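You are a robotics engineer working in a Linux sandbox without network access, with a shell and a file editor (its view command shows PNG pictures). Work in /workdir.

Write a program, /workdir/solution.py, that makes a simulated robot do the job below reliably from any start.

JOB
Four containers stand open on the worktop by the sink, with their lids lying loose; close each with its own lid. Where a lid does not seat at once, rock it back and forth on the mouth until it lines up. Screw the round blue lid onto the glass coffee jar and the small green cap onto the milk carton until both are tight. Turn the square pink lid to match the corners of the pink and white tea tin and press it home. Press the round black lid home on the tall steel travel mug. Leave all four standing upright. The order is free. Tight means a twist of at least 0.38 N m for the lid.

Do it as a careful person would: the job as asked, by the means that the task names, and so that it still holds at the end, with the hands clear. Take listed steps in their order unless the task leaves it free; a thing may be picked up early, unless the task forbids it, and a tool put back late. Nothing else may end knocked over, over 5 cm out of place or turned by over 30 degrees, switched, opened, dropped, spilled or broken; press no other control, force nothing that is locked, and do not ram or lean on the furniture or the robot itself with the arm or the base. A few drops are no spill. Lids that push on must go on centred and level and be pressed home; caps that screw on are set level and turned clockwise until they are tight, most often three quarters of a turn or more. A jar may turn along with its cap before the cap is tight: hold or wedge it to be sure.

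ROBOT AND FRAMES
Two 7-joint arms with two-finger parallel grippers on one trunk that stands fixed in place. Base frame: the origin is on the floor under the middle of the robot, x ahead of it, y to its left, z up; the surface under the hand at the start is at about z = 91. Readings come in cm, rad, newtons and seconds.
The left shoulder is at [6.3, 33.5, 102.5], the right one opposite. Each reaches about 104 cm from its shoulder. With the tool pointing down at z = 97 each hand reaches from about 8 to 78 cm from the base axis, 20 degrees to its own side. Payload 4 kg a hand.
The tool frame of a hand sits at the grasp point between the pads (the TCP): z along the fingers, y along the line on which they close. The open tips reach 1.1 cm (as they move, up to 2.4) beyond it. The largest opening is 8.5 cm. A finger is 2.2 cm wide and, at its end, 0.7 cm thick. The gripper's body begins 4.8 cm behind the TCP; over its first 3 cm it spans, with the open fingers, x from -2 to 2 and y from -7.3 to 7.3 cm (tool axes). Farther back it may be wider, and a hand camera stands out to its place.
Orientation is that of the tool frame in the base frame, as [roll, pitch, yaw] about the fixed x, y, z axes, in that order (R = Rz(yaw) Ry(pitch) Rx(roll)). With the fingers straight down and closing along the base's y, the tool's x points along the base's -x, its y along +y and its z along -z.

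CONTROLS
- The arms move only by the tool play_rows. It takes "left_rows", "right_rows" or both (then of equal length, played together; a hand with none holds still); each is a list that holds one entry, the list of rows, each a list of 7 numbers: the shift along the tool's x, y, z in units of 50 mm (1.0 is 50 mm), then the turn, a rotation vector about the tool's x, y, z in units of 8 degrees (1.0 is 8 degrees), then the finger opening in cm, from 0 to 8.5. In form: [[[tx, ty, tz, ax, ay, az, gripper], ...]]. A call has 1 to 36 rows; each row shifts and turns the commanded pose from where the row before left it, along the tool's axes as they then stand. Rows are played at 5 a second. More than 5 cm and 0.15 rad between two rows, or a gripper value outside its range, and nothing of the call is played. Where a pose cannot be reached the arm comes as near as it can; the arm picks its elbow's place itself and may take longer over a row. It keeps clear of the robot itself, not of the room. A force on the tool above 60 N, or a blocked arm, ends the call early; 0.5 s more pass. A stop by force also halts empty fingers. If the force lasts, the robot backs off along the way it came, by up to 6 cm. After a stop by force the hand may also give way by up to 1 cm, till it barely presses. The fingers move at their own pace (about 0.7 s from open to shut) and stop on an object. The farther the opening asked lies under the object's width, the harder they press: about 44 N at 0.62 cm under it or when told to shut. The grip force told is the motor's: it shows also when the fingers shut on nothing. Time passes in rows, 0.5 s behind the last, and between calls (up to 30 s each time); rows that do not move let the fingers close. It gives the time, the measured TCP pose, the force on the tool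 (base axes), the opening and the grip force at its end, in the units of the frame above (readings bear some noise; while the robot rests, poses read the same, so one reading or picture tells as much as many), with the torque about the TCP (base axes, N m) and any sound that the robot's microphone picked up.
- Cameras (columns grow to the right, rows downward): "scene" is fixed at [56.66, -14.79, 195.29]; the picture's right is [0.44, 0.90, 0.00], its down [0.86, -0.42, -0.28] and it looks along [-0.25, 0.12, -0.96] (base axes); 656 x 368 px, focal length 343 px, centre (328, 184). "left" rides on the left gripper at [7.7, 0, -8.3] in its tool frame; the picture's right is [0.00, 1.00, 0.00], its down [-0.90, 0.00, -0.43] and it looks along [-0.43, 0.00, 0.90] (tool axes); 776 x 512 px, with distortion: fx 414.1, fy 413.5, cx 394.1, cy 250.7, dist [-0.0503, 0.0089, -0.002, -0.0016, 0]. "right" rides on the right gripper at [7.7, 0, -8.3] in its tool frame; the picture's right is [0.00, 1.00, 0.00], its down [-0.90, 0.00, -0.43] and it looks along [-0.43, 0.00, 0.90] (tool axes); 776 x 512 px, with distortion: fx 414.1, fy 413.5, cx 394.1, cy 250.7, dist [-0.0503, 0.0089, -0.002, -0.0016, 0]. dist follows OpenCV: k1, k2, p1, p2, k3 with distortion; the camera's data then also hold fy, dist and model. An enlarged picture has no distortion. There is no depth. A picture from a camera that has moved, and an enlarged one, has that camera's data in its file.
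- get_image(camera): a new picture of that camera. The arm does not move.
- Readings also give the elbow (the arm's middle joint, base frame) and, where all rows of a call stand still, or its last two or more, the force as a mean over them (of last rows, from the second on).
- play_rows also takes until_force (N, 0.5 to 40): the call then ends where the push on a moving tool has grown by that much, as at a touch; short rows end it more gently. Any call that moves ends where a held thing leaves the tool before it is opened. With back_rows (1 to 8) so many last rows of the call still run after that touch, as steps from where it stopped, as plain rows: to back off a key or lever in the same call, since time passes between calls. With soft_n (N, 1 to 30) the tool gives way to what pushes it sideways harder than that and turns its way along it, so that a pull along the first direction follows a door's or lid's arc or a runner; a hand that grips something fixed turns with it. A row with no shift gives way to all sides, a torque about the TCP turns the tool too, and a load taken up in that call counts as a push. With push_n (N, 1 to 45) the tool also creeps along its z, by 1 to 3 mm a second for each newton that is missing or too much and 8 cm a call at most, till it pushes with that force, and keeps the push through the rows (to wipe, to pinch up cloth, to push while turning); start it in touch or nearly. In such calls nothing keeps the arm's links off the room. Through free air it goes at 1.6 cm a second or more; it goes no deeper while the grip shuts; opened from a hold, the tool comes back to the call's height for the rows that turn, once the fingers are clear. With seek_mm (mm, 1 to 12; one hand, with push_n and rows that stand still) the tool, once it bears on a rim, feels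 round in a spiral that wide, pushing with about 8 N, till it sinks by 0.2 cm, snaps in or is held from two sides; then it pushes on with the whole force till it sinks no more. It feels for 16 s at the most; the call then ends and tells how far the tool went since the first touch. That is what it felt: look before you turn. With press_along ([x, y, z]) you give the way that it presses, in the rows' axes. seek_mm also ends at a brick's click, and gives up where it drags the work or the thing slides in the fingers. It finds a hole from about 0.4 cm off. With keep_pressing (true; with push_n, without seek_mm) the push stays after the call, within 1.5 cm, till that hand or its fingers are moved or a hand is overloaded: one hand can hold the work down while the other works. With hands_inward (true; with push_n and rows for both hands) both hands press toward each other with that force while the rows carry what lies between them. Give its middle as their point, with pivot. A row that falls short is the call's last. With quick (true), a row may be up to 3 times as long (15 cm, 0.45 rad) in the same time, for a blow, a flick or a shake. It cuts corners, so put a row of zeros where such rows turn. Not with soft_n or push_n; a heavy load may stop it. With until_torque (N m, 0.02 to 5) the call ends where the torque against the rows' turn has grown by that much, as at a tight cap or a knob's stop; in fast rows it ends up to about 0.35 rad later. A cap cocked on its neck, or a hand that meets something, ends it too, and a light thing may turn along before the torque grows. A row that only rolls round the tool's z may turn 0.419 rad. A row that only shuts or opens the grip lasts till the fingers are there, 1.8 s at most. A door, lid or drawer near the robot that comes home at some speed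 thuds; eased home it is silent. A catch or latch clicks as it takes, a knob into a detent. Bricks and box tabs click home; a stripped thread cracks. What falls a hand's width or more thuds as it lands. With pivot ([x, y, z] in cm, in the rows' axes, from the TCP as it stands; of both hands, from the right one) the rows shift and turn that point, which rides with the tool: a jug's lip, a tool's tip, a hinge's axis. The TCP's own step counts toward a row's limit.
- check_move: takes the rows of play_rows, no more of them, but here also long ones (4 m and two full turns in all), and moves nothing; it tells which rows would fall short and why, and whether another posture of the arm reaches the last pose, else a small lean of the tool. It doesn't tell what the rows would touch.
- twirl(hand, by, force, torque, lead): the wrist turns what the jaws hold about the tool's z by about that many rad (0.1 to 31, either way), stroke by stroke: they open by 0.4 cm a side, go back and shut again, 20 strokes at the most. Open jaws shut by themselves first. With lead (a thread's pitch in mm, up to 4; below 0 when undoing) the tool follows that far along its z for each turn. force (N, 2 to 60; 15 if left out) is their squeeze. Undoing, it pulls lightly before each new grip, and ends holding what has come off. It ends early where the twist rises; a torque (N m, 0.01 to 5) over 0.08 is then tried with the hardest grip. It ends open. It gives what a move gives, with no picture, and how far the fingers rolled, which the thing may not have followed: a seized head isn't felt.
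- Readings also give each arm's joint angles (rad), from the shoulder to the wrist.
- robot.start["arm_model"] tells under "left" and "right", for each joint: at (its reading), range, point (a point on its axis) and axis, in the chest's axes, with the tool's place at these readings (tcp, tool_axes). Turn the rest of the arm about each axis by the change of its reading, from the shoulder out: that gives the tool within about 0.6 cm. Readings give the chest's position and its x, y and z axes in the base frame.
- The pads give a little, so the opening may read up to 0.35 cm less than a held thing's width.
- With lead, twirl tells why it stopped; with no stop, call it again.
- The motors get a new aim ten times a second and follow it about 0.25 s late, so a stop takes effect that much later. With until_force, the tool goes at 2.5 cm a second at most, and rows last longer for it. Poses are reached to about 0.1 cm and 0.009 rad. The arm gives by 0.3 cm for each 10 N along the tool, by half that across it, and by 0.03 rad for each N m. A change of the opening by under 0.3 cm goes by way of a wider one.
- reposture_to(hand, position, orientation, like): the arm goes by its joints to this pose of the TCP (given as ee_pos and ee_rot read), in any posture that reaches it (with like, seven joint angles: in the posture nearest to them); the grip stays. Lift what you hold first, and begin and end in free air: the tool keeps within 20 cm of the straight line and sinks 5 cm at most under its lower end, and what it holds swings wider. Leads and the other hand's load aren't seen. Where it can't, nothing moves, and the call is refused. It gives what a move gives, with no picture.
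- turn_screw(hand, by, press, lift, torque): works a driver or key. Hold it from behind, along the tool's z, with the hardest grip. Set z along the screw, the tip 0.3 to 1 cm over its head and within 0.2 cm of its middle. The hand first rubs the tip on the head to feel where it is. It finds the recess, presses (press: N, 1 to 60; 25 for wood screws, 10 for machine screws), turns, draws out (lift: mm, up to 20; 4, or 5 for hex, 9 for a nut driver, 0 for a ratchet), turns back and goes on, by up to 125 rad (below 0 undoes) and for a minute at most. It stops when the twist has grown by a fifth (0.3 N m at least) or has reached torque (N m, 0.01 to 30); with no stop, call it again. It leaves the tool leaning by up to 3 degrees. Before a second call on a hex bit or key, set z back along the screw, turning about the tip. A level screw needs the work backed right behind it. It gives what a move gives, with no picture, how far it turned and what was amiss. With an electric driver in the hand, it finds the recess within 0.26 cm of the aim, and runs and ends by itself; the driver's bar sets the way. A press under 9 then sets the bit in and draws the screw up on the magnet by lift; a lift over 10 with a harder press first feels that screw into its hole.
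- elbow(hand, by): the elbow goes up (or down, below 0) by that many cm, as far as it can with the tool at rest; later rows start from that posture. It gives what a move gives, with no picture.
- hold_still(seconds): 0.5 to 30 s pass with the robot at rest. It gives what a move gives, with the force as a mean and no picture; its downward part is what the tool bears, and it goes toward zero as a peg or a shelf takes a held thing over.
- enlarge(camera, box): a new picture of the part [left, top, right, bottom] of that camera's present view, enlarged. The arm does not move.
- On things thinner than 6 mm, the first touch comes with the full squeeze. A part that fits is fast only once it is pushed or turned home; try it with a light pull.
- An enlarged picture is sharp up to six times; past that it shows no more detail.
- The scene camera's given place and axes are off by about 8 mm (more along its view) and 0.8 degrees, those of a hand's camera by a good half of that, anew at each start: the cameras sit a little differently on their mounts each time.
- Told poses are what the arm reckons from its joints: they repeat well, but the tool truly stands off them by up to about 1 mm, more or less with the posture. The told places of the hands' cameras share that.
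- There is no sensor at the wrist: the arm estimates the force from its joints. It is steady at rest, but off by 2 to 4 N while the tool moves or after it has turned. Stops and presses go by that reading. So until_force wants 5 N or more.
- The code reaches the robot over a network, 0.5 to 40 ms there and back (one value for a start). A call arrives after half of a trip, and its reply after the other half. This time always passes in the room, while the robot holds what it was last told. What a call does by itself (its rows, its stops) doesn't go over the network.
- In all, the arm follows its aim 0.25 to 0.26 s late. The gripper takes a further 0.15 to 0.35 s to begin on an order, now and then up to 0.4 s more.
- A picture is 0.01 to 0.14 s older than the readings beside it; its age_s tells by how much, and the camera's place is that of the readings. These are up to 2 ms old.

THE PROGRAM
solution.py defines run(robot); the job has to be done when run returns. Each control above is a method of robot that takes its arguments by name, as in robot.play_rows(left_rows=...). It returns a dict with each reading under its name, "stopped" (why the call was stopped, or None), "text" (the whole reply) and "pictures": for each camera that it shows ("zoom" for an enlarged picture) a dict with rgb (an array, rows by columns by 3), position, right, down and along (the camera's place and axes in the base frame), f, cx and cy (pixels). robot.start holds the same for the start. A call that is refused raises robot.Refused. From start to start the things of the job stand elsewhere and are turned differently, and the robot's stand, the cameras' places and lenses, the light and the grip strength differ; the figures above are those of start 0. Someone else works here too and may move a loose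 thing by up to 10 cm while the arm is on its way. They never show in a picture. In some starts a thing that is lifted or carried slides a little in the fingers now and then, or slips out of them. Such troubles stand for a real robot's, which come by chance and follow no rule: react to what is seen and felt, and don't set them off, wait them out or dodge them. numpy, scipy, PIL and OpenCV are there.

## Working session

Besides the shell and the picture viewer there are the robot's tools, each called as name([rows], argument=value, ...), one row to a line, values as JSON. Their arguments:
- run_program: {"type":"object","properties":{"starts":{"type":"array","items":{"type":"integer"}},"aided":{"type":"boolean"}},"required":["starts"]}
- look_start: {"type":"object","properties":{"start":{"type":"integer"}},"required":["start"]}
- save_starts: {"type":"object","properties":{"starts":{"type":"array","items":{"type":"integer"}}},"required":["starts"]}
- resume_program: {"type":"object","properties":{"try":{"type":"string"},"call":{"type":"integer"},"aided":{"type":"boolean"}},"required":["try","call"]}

Start 0 reads:
time: 0.0
left_ee_pos: [35.85, 11.36, 122.41]
left_ee_rot: [3.141, 0.0, 3.141]
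left_force: [0.0, 0.0, 0.0]
left_wrist_torque: [0.0, 0.0, 0.0]
left_gripper_width: 8.52
left_finger_force: 0.1
left_joint angles: [0.548, 0.168, -0.101, 1.101, 0.017, 1.873, 2.501]
left_elbow: [12.19, 29.9, 144.01]
right_ee_pos: [30.14, -22.58, 122.35]
right_ee_rot: [-3.14, 0.0, -3.142]
right_force: [0.0, 0.0, 0.0]
right_wrist_torque: [0.0, 0.0, 0.0]
right_gripper_width: 8.52
right_finger_force: 0.0
right_joint angles: [1.611, -0.22, 0.895, 1.396, 0.182, 1.88, 2.471]
right_elbow: [7.12, -41.72, 143.6]
chest position: [0.01, 0.01, 102.5]
chest axes: [[1.0, 0.0, 0.0], [0.0, 1.0, 0.0], [0.0, 0.0, 1.0]]
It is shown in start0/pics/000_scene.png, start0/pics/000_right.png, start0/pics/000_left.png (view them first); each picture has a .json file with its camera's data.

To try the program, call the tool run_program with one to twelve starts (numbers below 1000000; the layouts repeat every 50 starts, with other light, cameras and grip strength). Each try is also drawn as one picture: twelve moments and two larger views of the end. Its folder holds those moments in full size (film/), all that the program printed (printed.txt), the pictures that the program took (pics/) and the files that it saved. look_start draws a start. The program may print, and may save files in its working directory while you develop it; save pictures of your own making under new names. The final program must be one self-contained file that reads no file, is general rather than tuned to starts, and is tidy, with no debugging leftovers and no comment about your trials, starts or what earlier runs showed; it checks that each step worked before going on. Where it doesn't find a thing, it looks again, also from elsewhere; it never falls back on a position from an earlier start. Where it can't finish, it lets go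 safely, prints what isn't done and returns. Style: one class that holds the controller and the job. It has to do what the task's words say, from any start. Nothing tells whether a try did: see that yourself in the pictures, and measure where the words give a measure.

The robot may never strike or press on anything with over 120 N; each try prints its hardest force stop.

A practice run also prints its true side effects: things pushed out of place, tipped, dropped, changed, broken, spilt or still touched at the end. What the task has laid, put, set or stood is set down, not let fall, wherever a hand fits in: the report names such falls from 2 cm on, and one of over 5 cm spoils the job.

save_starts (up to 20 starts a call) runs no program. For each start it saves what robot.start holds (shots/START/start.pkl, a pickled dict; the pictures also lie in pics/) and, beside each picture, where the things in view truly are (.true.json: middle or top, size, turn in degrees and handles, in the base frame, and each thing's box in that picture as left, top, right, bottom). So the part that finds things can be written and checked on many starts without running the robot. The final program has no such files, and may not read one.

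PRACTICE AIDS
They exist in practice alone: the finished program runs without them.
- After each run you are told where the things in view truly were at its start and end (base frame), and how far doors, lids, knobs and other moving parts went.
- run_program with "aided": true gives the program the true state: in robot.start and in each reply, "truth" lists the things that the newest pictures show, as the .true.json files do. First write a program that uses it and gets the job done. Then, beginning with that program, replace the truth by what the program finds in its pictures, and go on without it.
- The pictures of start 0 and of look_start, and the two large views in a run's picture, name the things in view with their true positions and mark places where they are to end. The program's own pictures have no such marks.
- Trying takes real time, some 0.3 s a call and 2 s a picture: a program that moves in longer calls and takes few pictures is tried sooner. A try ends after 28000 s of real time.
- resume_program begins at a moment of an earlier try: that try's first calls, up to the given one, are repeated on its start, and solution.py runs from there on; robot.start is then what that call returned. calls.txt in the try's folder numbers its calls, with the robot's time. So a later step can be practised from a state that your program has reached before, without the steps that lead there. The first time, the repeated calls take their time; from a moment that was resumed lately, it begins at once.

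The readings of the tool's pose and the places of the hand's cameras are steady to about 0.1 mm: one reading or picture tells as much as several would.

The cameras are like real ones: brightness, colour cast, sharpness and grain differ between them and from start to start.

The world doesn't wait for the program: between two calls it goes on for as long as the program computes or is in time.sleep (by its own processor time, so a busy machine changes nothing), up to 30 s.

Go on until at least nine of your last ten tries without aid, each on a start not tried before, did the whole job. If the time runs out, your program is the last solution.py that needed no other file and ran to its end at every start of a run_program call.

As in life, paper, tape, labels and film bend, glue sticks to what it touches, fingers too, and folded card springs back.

```bash
cd /workdir && ls -laR . | head -50 && cat start0/pics/*.json && nproc && free -g && python3 -c "import cv2, scipy, numpy, sys; print(cv2.__version__, scipy.__version__, numpy.__version__, sys.version)"; pip list 2>/dev/null
```

```text
.:
total 16
drwxr-xr-x  4 agent agent 4096 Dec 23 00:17 .
drwxr-xr-x 22 root  root  4096 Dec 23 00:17 ..
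drwxr-xr-x  2 agent agent 4096 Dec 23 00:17 pics
drwxr-xr-x  3 agent agent 4096 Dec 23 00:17 start0

./pics:
total 8
drwxr-xr-x 2 agent agent 4096 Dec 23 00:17 .
drwxr-xr-x 4 agent agent 4096 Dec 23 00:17 ..

./start0:
total 12
drwxr-xr-x 3 agent agent 4096 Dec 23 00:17 .
drwxr-xr-x 4 agent agent 4096 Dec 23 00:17 ..
drwxr-xr-x 2 agent agent 4096 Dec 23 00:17 pics

./start0/pics:
total 1280
drwxr-xr-x 2 agent agent   4096 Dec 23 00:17 .
drwxr-xr-x 3 agent agent   4096 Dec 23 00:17 ..
-rw-r--r-- 1 agent agent    268 Jan  1  1970 000_left.json
-rw-r--r-- 1 agent agent 455172 Jan  1  1970 000_left.png
-rw-r--r-- 1 agent agent    272 Jan  1  1970 000_right.json
-rw-r--r-- 1 agent agent 483609 Jan  1  1970 000_right.png
-rw-r--r-- 1 agent agent    196 Jan  1  1970 000_scene.json
-rw-r--r-- 1 agent agent 340009 Jan  1  1970 000_scene.png
{"position": [28.04, 11.34, 130.76], "right": [-0.0005, 1.0, 0.0011], "down": [0.9022, 0.0, 0.4313], "along": [0.4313, 0.0012, -0.9022], "f": 414.1, "cx": 394.1, "cy": 250.7, "fy": 413.5, "dist": [-0.0503, 0.0089, -0.002, -0.0016, 0], "model": "radial", "age_s": 0.04}{"position": [22.38, -22.69, 130.56], "right": [-0.0011, 1.0, 0.0003], "down": [0.9024, 0.001, 0.4309], "along": [0.4309, 0.0008, -0.9024], "f": 414.1, "cx": 394.1, "cy": 250.7, "fy": 413.5, "dist": [-0.0503, 0.0089, -0.002, -0.0016, 0], "model": "radial", "age_s": 0.033}{"position": [56.66, -14.79, 195.29], "right": [0.4408, 0.8976, 0.0], "down": [0.8621, -0.4233, -0.2786], "along": [-0.2501, 0.1228, -0.9604], "f": 342.8, "cx": 328.0, "cy": 184.0, "age_s": 0.053}2
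               total        used        free      shared  buff/cache   available
Mem:               3           0           3           0           0           3
Swap:              0           0           0
4.12.0 1.16.1 2.3.5 3.13.15 (main, Aug  5 2026, 12:25:43) [GCC 15.3.0]
```

View /workdir/start0/pics/000_scene.png

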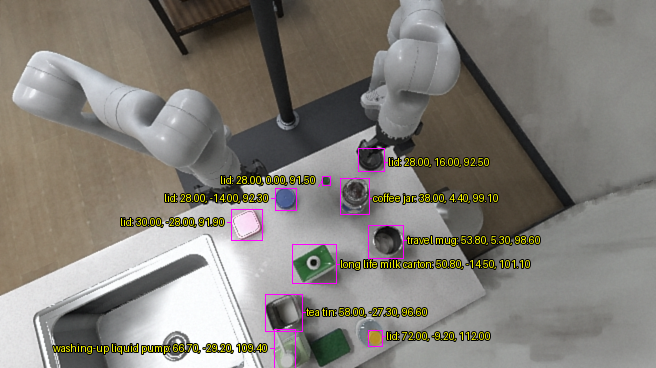

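View /workdir/start0/pics/000_right.png

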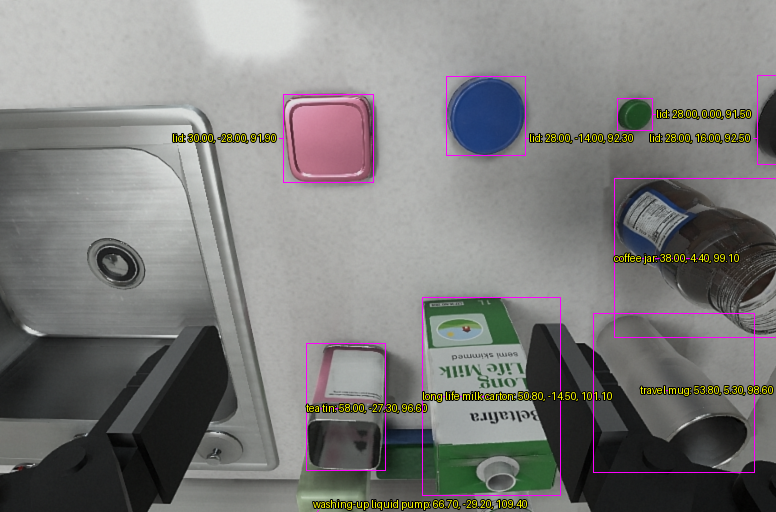

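View /workdir/start0/pics/000_left.png

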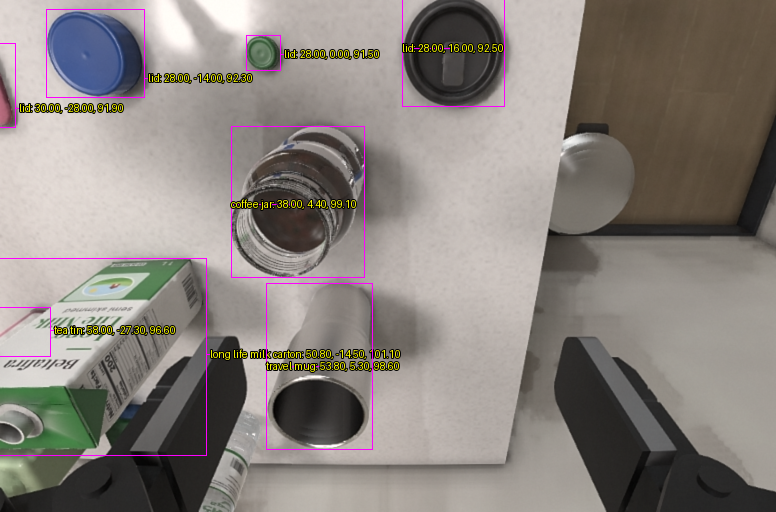

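save_starts(starts=[0,1,2,3,4,5,6,7,8,9,10,11,12,13,14,15,16,17,18,19])

```text
shots/0: start.pkl, pics/000_scene.true.json, pics/000_right.true.json, pics/000_left.true.json
shots/1: start.pkl, pics/000_scene.true.json, pics/000_right.true.json, pics/000_left.true.json
shots/2: start.pkl, pics/000_scene.true.json, pics/000_right.true.json, pics/000_left.true.json
shots/3: start.pkl, pics/000_scene.true.json, pics/000_right.true.json, pics/000_left.true.json
shots/4: start.pkl, pics/000_scene.true.json, pics/000_right.true.json, pics/000_left.true.json
shots/5: start.pkl, pics/000_scene.true.json, pics/000_right.true.json, pics/000_left.true.json
shots/6: start.pkl, pics/000_scene.true.json, pics/000_right.true.json, pics/000_left.true.json
shots/7: start.pkl, pics/000_scene.true.json, pics/000_right.true.json, pics/000_left.true.json
shots/8: start.pkl, pics/000_scene.true.json, pics/000_right.true.json, pics/000_left.true.json
shots/9: start.pkl, pics/000_scene.true.json, pics/000_right.true.json, pics/000_left.true.json
shots/10: start.pkl, pics/000_scene.true.json, pics/000_right.true.json, pics/000_left.true.json
shots/11: start.pkl, pics/000_scene.true.json, pics/000_right.true.json, pics/000_left.true.json
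shots/12: start.pkl, pics/000_scene.true.json, pics/000_right.true.json, pics/000_left.true.json
shots/13: start.pkl, pics/000_scene.true.json, pics/000_right.true.json, pics/000_left.true.json
shots/14: start.pkl, pics/000_scene.true.json, pics/000_right.true.json, pics/000_left.true.json
shots/15: start.pkl, pics/000_scene.true.json, pics/000_right.true.json, pics/000_left.true.json
shots/16: start.pkl, pics/000_scene.true.json, pics/000_right.true.json, pics/000_left.true.json
shots/17: start.pkl, pics/000_scene.true.json, pics/000_right.true.json, pics/000_left.true.json
shots/18: start.pkl, pics/000_scene.true.json, pics/000_right.true.json, pics/000_left.true.json
shots/19: start.pkl, pics/000_scene.true.json, pics/000_right.true.json, pics/000_left.true.json
```

```bash
cd /workdir && ls -R shots/0; cat shots/0/pics/000_scene.true.json; echo; python3 -c "
import pickle
d=pickle.load(open('shots/0/start.pkl','rb'))
for k,v in d.items():
    if k=='pictures':
        for c,p in v.items(): print(c,{a:(b if a!='rgb' else b.shape) for a,b in p.items()})
    else: print(k,repr(v))
"
```

```text
shots/0:
pics
start.pkl

shots/0/pics:
000_left.json
000_left.png
000_left.true.json
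000_right.json
000_right.png
000_right.true.json
000_scene.json
000_scene.png
000_scene.true.json
{"time_s": 0.0, "things": [{"name": "coffee jar", "centre": [38.0, 4.4, 99.1], "size": [8.0, 8.0, 16.3], "yaw": 65.0, "tilt": 0, "foot_top_z": [91.0, 107.3], "box": [340, 178, 369, 214]}, {"name": "tea tin", "centre": [58.0, -27.3, 96.6], "size": [7.4, 7.4, 11.3], "yaw": -4.0, "tilt": 0, "foot_top_z": [91.0, 102.3], "box": [265, 294, 302, 331]}, {"name": "long life milk carton", "centre": [50.8, -14.5, 101.1], "size": [9.0, 6.1, 20.3], "yaw": 93.0, "tilt": 0, "foot_top_z": [91.0, 111.3], "box": [292, 244, 336, 283]}, {"name": "travel mug", "centre": [53.8, 5.3, 98.6], "size": [8.0, 7.8, 15.3], "yaw": 71.0, "tilt": 0, "foot_top_z": [91.0, 106.3], "box": [368, 225, 403, 258]}, {"name": "lid", "centre": [30.0, -28.0, 91.9], "size": [8.2, 8.2, 1.8], "yaw": 90.0, "tilt": 0, "foot_top_z": [91.0, 92.8], "box": [231, 209, 262, 240]}, {"name": "lid", "centre": [28.0, -14.0, 92.3], "size": [6.6, 6.5, 2.6], "yaw": 90.0, "tilt": 0, "foot_top_z": [91.0, 93.6], "box": [275, 188, 296, 210]}, {"name": "lid", "centre": [28.0, 16.0, 92.5], "size": [8.2, 8.2, 3.0], "yaw": 90.0, "tilt": 0, "foot_top_z": [91.0, 94.0], "box": [358, 148, 384, 171]}, {"name": "lid", "centre": [28.0, 0.0, 91.5], "size": [2.7, 2.7, 1.1], "yaw": 90.0, "tilt": 0, "foot_top_z": [91.0, 92.1], "box": [322, 176, 330, 185]}, {"name": "washing-up liquid pump", "centre": [66.7, -29.2, 109.4], "handles": [[67.8, -29.2, 110.5]], "moves": "slides", "axis": [0.0, 0.0, -1.0], "now": -0.0, "shut_open": [0.0, 1.3], "box": [274, 329, 295, 368]}, {"name": "lid", "centre": [72.0, -9.2, 112.0], "size": [3.2, 3.2, 1.3], "yaw": 90.0, "tilt": 0, "foot_top_z": [111.3, 112.6], "box": [368, 330, 382, 346]}]}
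stopped None
text 'time: 0.0\nleft_ee_pos: [35.85, 11.36, 122.41]\nleft_ee_rot: [3.141, 0.0, 3.141]\nleft_force: [0.0, 0.0, 0.0]\nleft_wrist_torque: [0.0, 0.0, 0.0]\nleft_gripper_width: 8.52\nleft_finger_force: 0.1\nleft_joint angles: [0.548, 0.168, -0.101, 1.101, 0.017, 1.873, 2.501]\nleft_elbow: [12.19, 29.9, 144.01]\nright_ee_pos: [30.14, -22.58, 122.35]\nright_ee_rot: [-3.14, 0.0, -3.142]\nright_force: [0.0, 0.0, 0.0]\nright_wrist_torque: [0.0, 0.0, 0.0]\nright_gripper_width: 8.52\nright_finger_force: 0.0\nright_joint angles: [1.611, -0.22, 0.895, 1.396, 0.182, 1.88, 2.471]\nright_elbow: [7.12, -41.72, 143.6]\nchest position: [0.01, 0.01, 102.5]\nchest axes: [[1.0, 0.0, 0.0], [0.0, 1.0, 0.0], [0.0, 0.0, 1.0]]'
time 0.0
left_ee_pos [35.85, 11.36, 122.41]
left_ee_rot [3.141, 0.0, 3.141]
left_force [0.0, 0.0, 0.0]
left_wrist_torque [0.0, 0.0, 0.0]
left_gripper_width 8.52
left_finger_force 0.1
left_joint angles [0.548, 0.168, -0.101, 1.101, 0.017, 1.873, 2.501]
left_elbow [12.19, 29.9, 144.01]
right_ee_pos [30.14, -22.58, 122.35]
right_ee_rot [-3.14, 0.0, -3.142]
right_force [0.0, 0.0, 0.0]
right_wrist_torque [0.0, 0.0, 0.0]
right_gripper_width 8.52
right_finger_force 0.0
right_joint angles [1.611, -0.22, 0.895, 1.396, 0.182, 1.88, 2.471]
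right_elbow [7.12, -41.72, 143.6]
chest position [0.01, 0.01, 102.5]
chest axes [[1.0, 0.0, 0.0], [0.0, 1.0, 0.0], [0.0, 0.0, 1.0]]
scene {'position': array([ 56.66, -14.79, 195.29]), 'right': array([0.4408, 0.8976, 0.    ]), 'down': array([ 0.8621, -0.4233, -0.2786]), 'along': array([-0.2501,  0.1228, -0.9604]), 'f': 342.8, 'cx': 328.0, 'cy': 184.0, 'age_s': 0.053, 'rgb': (368, 656, 3)}
right {'position': array([ 22.38, -22.69, 130.56]), 'right': array([-1.1e-03,  1.0e+00,  3.0e-04]), 'down': array([0.9024, 0.001 , 0.4309]), 'along': array([ 4.309e-01,  8.000e-04, -9.024e-01]), 'f': 414.1, 'cx': 394.1, 'cy': 250.7, 'fy': 413.5, 'dist': array([-0.0503,  0.0089, -0.002 , -0.0016,  0.    ]), 'model': 'radial', 'age_s': 0.033, 'rgb': (512, 776, 3)}
left {'position': array([ 28.04,  11.34, 130.76]), 'right': array([-5.0e-04,  1.0e+00,  1.1e-03]), 'down': array([0.9022, 0.    , 0.4313]), 'along': array([ 0.4313,  0.0012, -0.9022]), 'f': 414.1, 'cx': 394.1, 'cy': 250.7, 'fy': 413.5, 'dist': array([-0.0503,  0.0089, -0.002 , -0.0016,  0.    ]), 'model': 'radial', 'age_s': 0.04, 'rgb': (512, 776, 3)}
arm_model {'left': {'at': [0.54716, 0.1672, -0.10036, 1.10183, 0.01728, 1.87309, 2.50053], 'range': [[-3.05433, 3.05433], [-2.19911, 2.19911], [-3.05433, 3.05433], [0.03491, 2.53073], [-3.05433, 3.05433], [-2.04204, 2.04204], [-3.05433, 3.05433]], 'point': [[6.0, 33.0, -12.84], [6.28, 33.46, 0.0], [9.6, 32.18, 20.74], [12.21, 29.85, 41.5], [27.77, 17.44, 47.72], [35.87, 11.38, 50.88], [35.86, 11.36, 34.13]], 'axis': [[0.0, 0.0, -1.0], [0.5203, 0.854, 0.0], [0.1421, -0.0866, 0.9861], [0.6021, 0.7983, -0.0167], [0.7651, -0.5708, 0.298], [0.598, 0.8015, -0.0002], [0.0001, -0.0004, -1.0]], 'slides': [False, False, False, False, False, False, False], 'tcp': [35.86, 11.36, 19.93], 'tool_axes':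 [[-1.0, 0.0, -0.0001], [0.0, 1.0, -0.0004], [0.0001, -0.0004, -1.0]]}, 'right': {'at': [1.61059, -0.22026, 0.89588, 1.39661, 0.18117, 1.88007, 2.47104], 'range': [[-3.05433, 3.05433], [-2.19911, 2.19911], [-3.05433, 3.05433], [0.03491, 2.53073], [-3.05433, 3.05433], [-2.04204, 2.04204], [-3.05433, 3.05433]], 'point': [[6.0, -33.0, -12.84], [6.54, -32.98, 0.0], [7.36, -37.55, 20.53], [7.12, -41.67, 41.17], [22.25, -28.84, 47.6], [30.14, -22.55, 50.82], [30.13, -22.56, 34.07]], 'axis': [[0.0, 0.0, 1.0], [-0.9992, -0.0399, 0.0], [-0.0087, 0.2183, -0.9758], [-0.6547, 0.7364, 0.1706], [-0.7459, -0.5928, -0.3036], [-0.6219, 0.7831, -0.0011], [0.0, 0.0014, 1.0]], 'slides': [False, False, False, False, False, False, False], 'tcp': [30.13, -22.58, 19.87], 'tool_axes': [[-1.0, -0.0006, 0.0], [-0.0006, 1.0, -0.0014], [0.0, -0.0014, -1.0]]}}
```

```bash
cd /workdir && mkdir -p tmp && python3 -c "
import cv2,numpy as np
for n,r in enumerate([range(0,9),range(9,18)]):
    ims=[cv2.imread(f'shots/{i}/pics/000_scene.png') for i in r]
    cv2.imwrite(f'tmp/sc{n}.png',np.vstack([np.hstack(ims[i*3:i*3+3]) for i in range(3)]))
"
```

```text
(no output)
```

View /workdir/tmp/sc0.png

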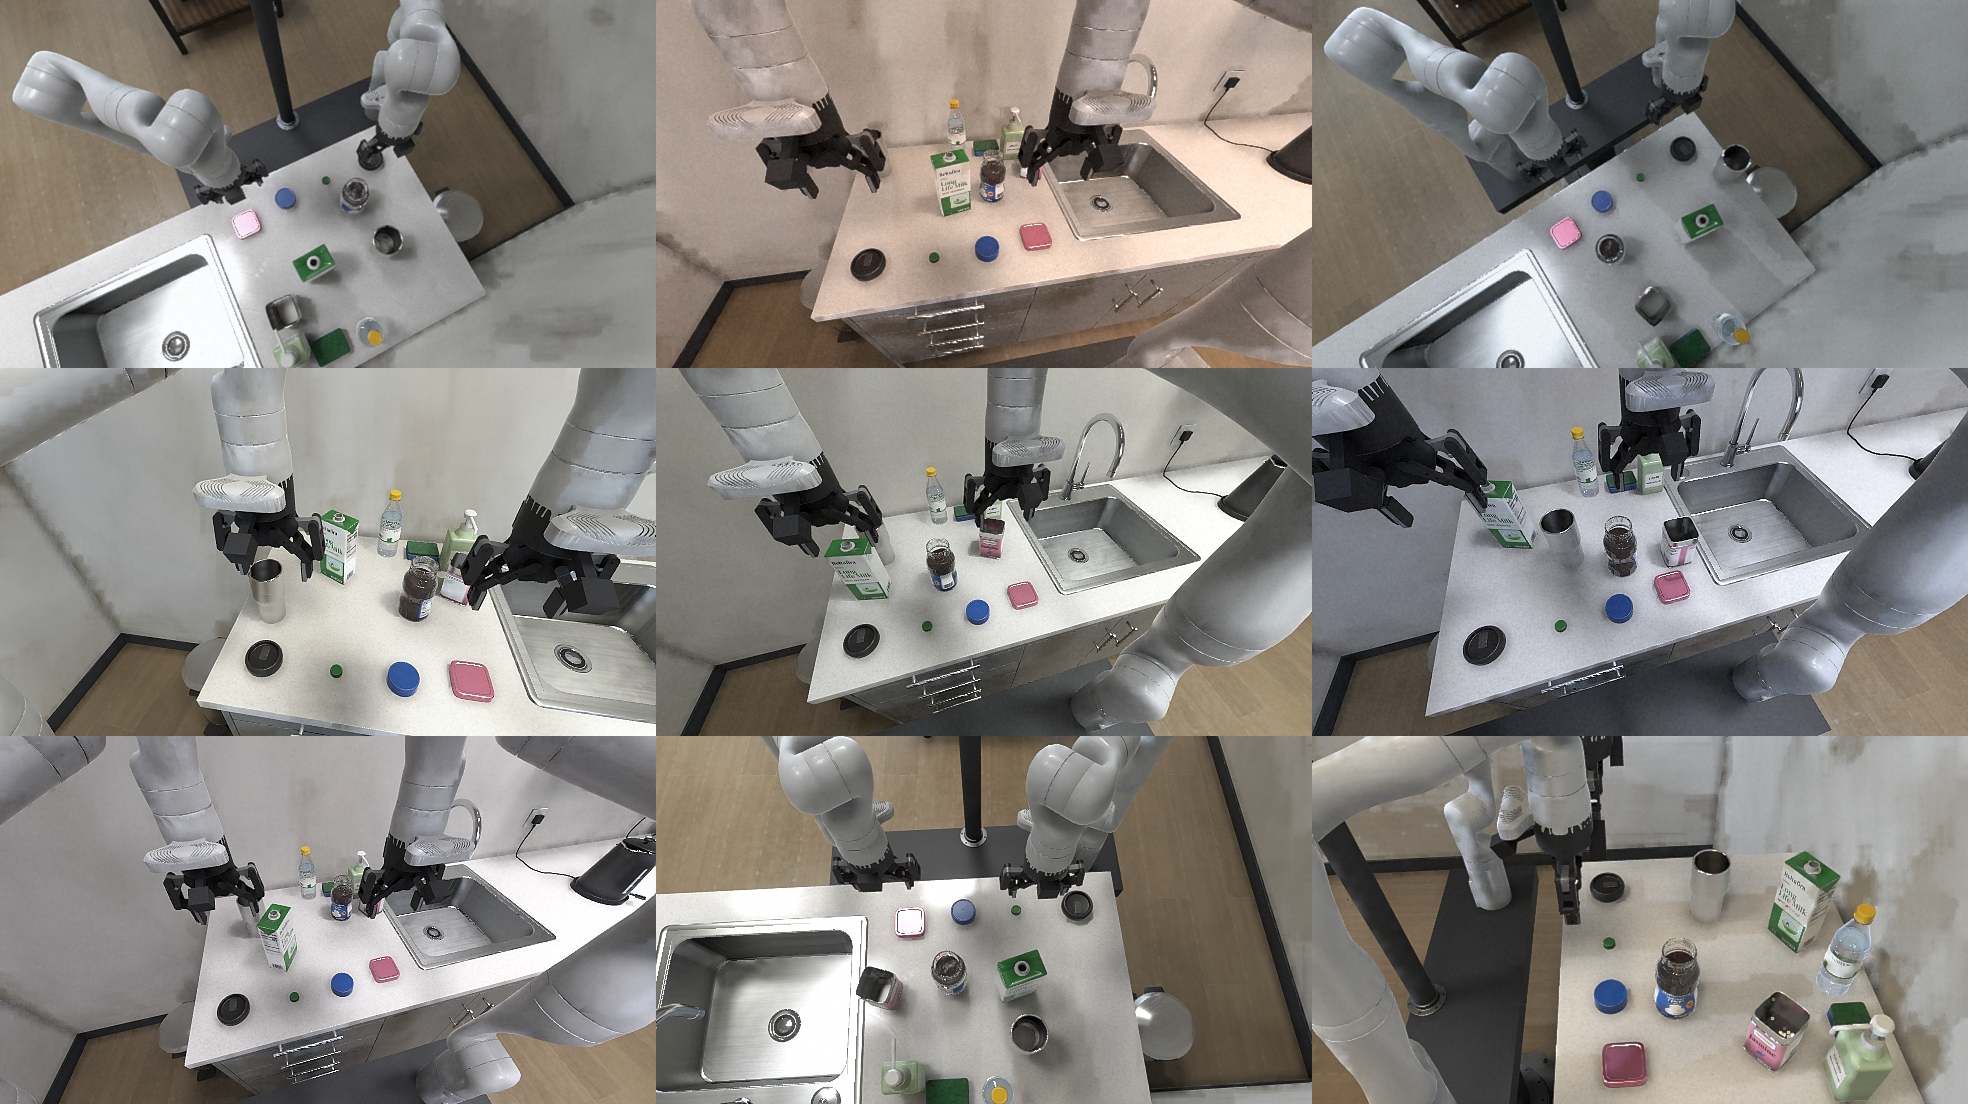

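View /workdir/tmp/sc1.png

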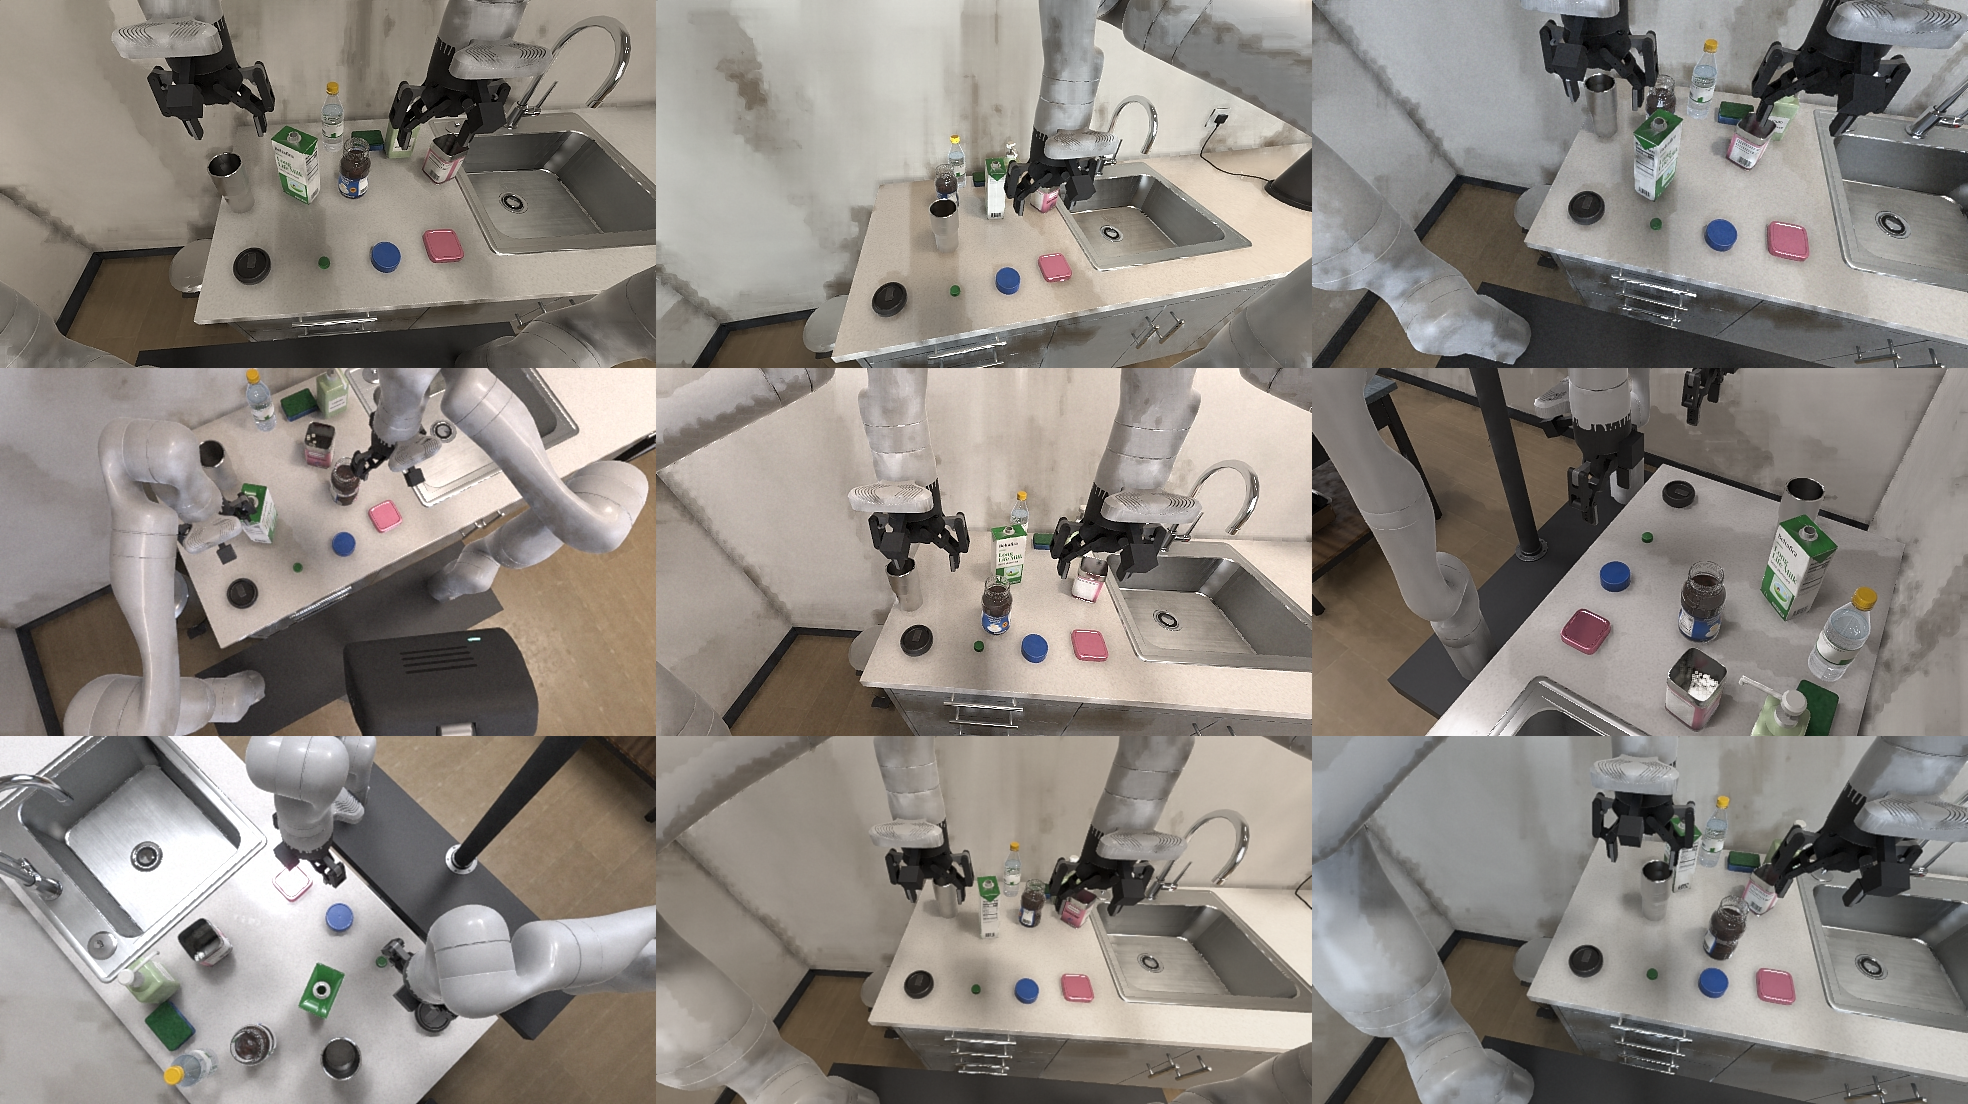

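```bash
cd /workdir && python3 -c "
import json,pickle
for i in range(20):
    d=pickle.load(open(f'shots/{i}/start.pkl','rb'))
    print('---',i,d['left_ee_pos'],d['right_ee_pos'],d['scene']['position'],d['scene']['f'],d['left']['f'],d['chest position'])
    seen={}
    for c in ['scene','left','right']:
        for t in json.load(open(f'shots/{i}/pics/000_{c}.true.json'))['things']:
            seen.setdefault((t['name'],tuple(t['centre'])),[t,''])[1]+=c[0]
    for t,c in seen.values(): print('  ',t['name'][:12],t['centre'],t.get('size'),t.get('yaw'),t.get('tilt'),t.get('foot_top_z'),c)
"
```

```text
Traceback (most recent call last):
  File "<string>", line 5, in <module>
    print('---',i,d['left_ee_pos'],d['right_ee_pos'],d['scene']['position'],d['scene']['f'],d['left']['f'],d['chest position'])
                                                     ~^^^^^^^^^
KeyError: 'scene'
```

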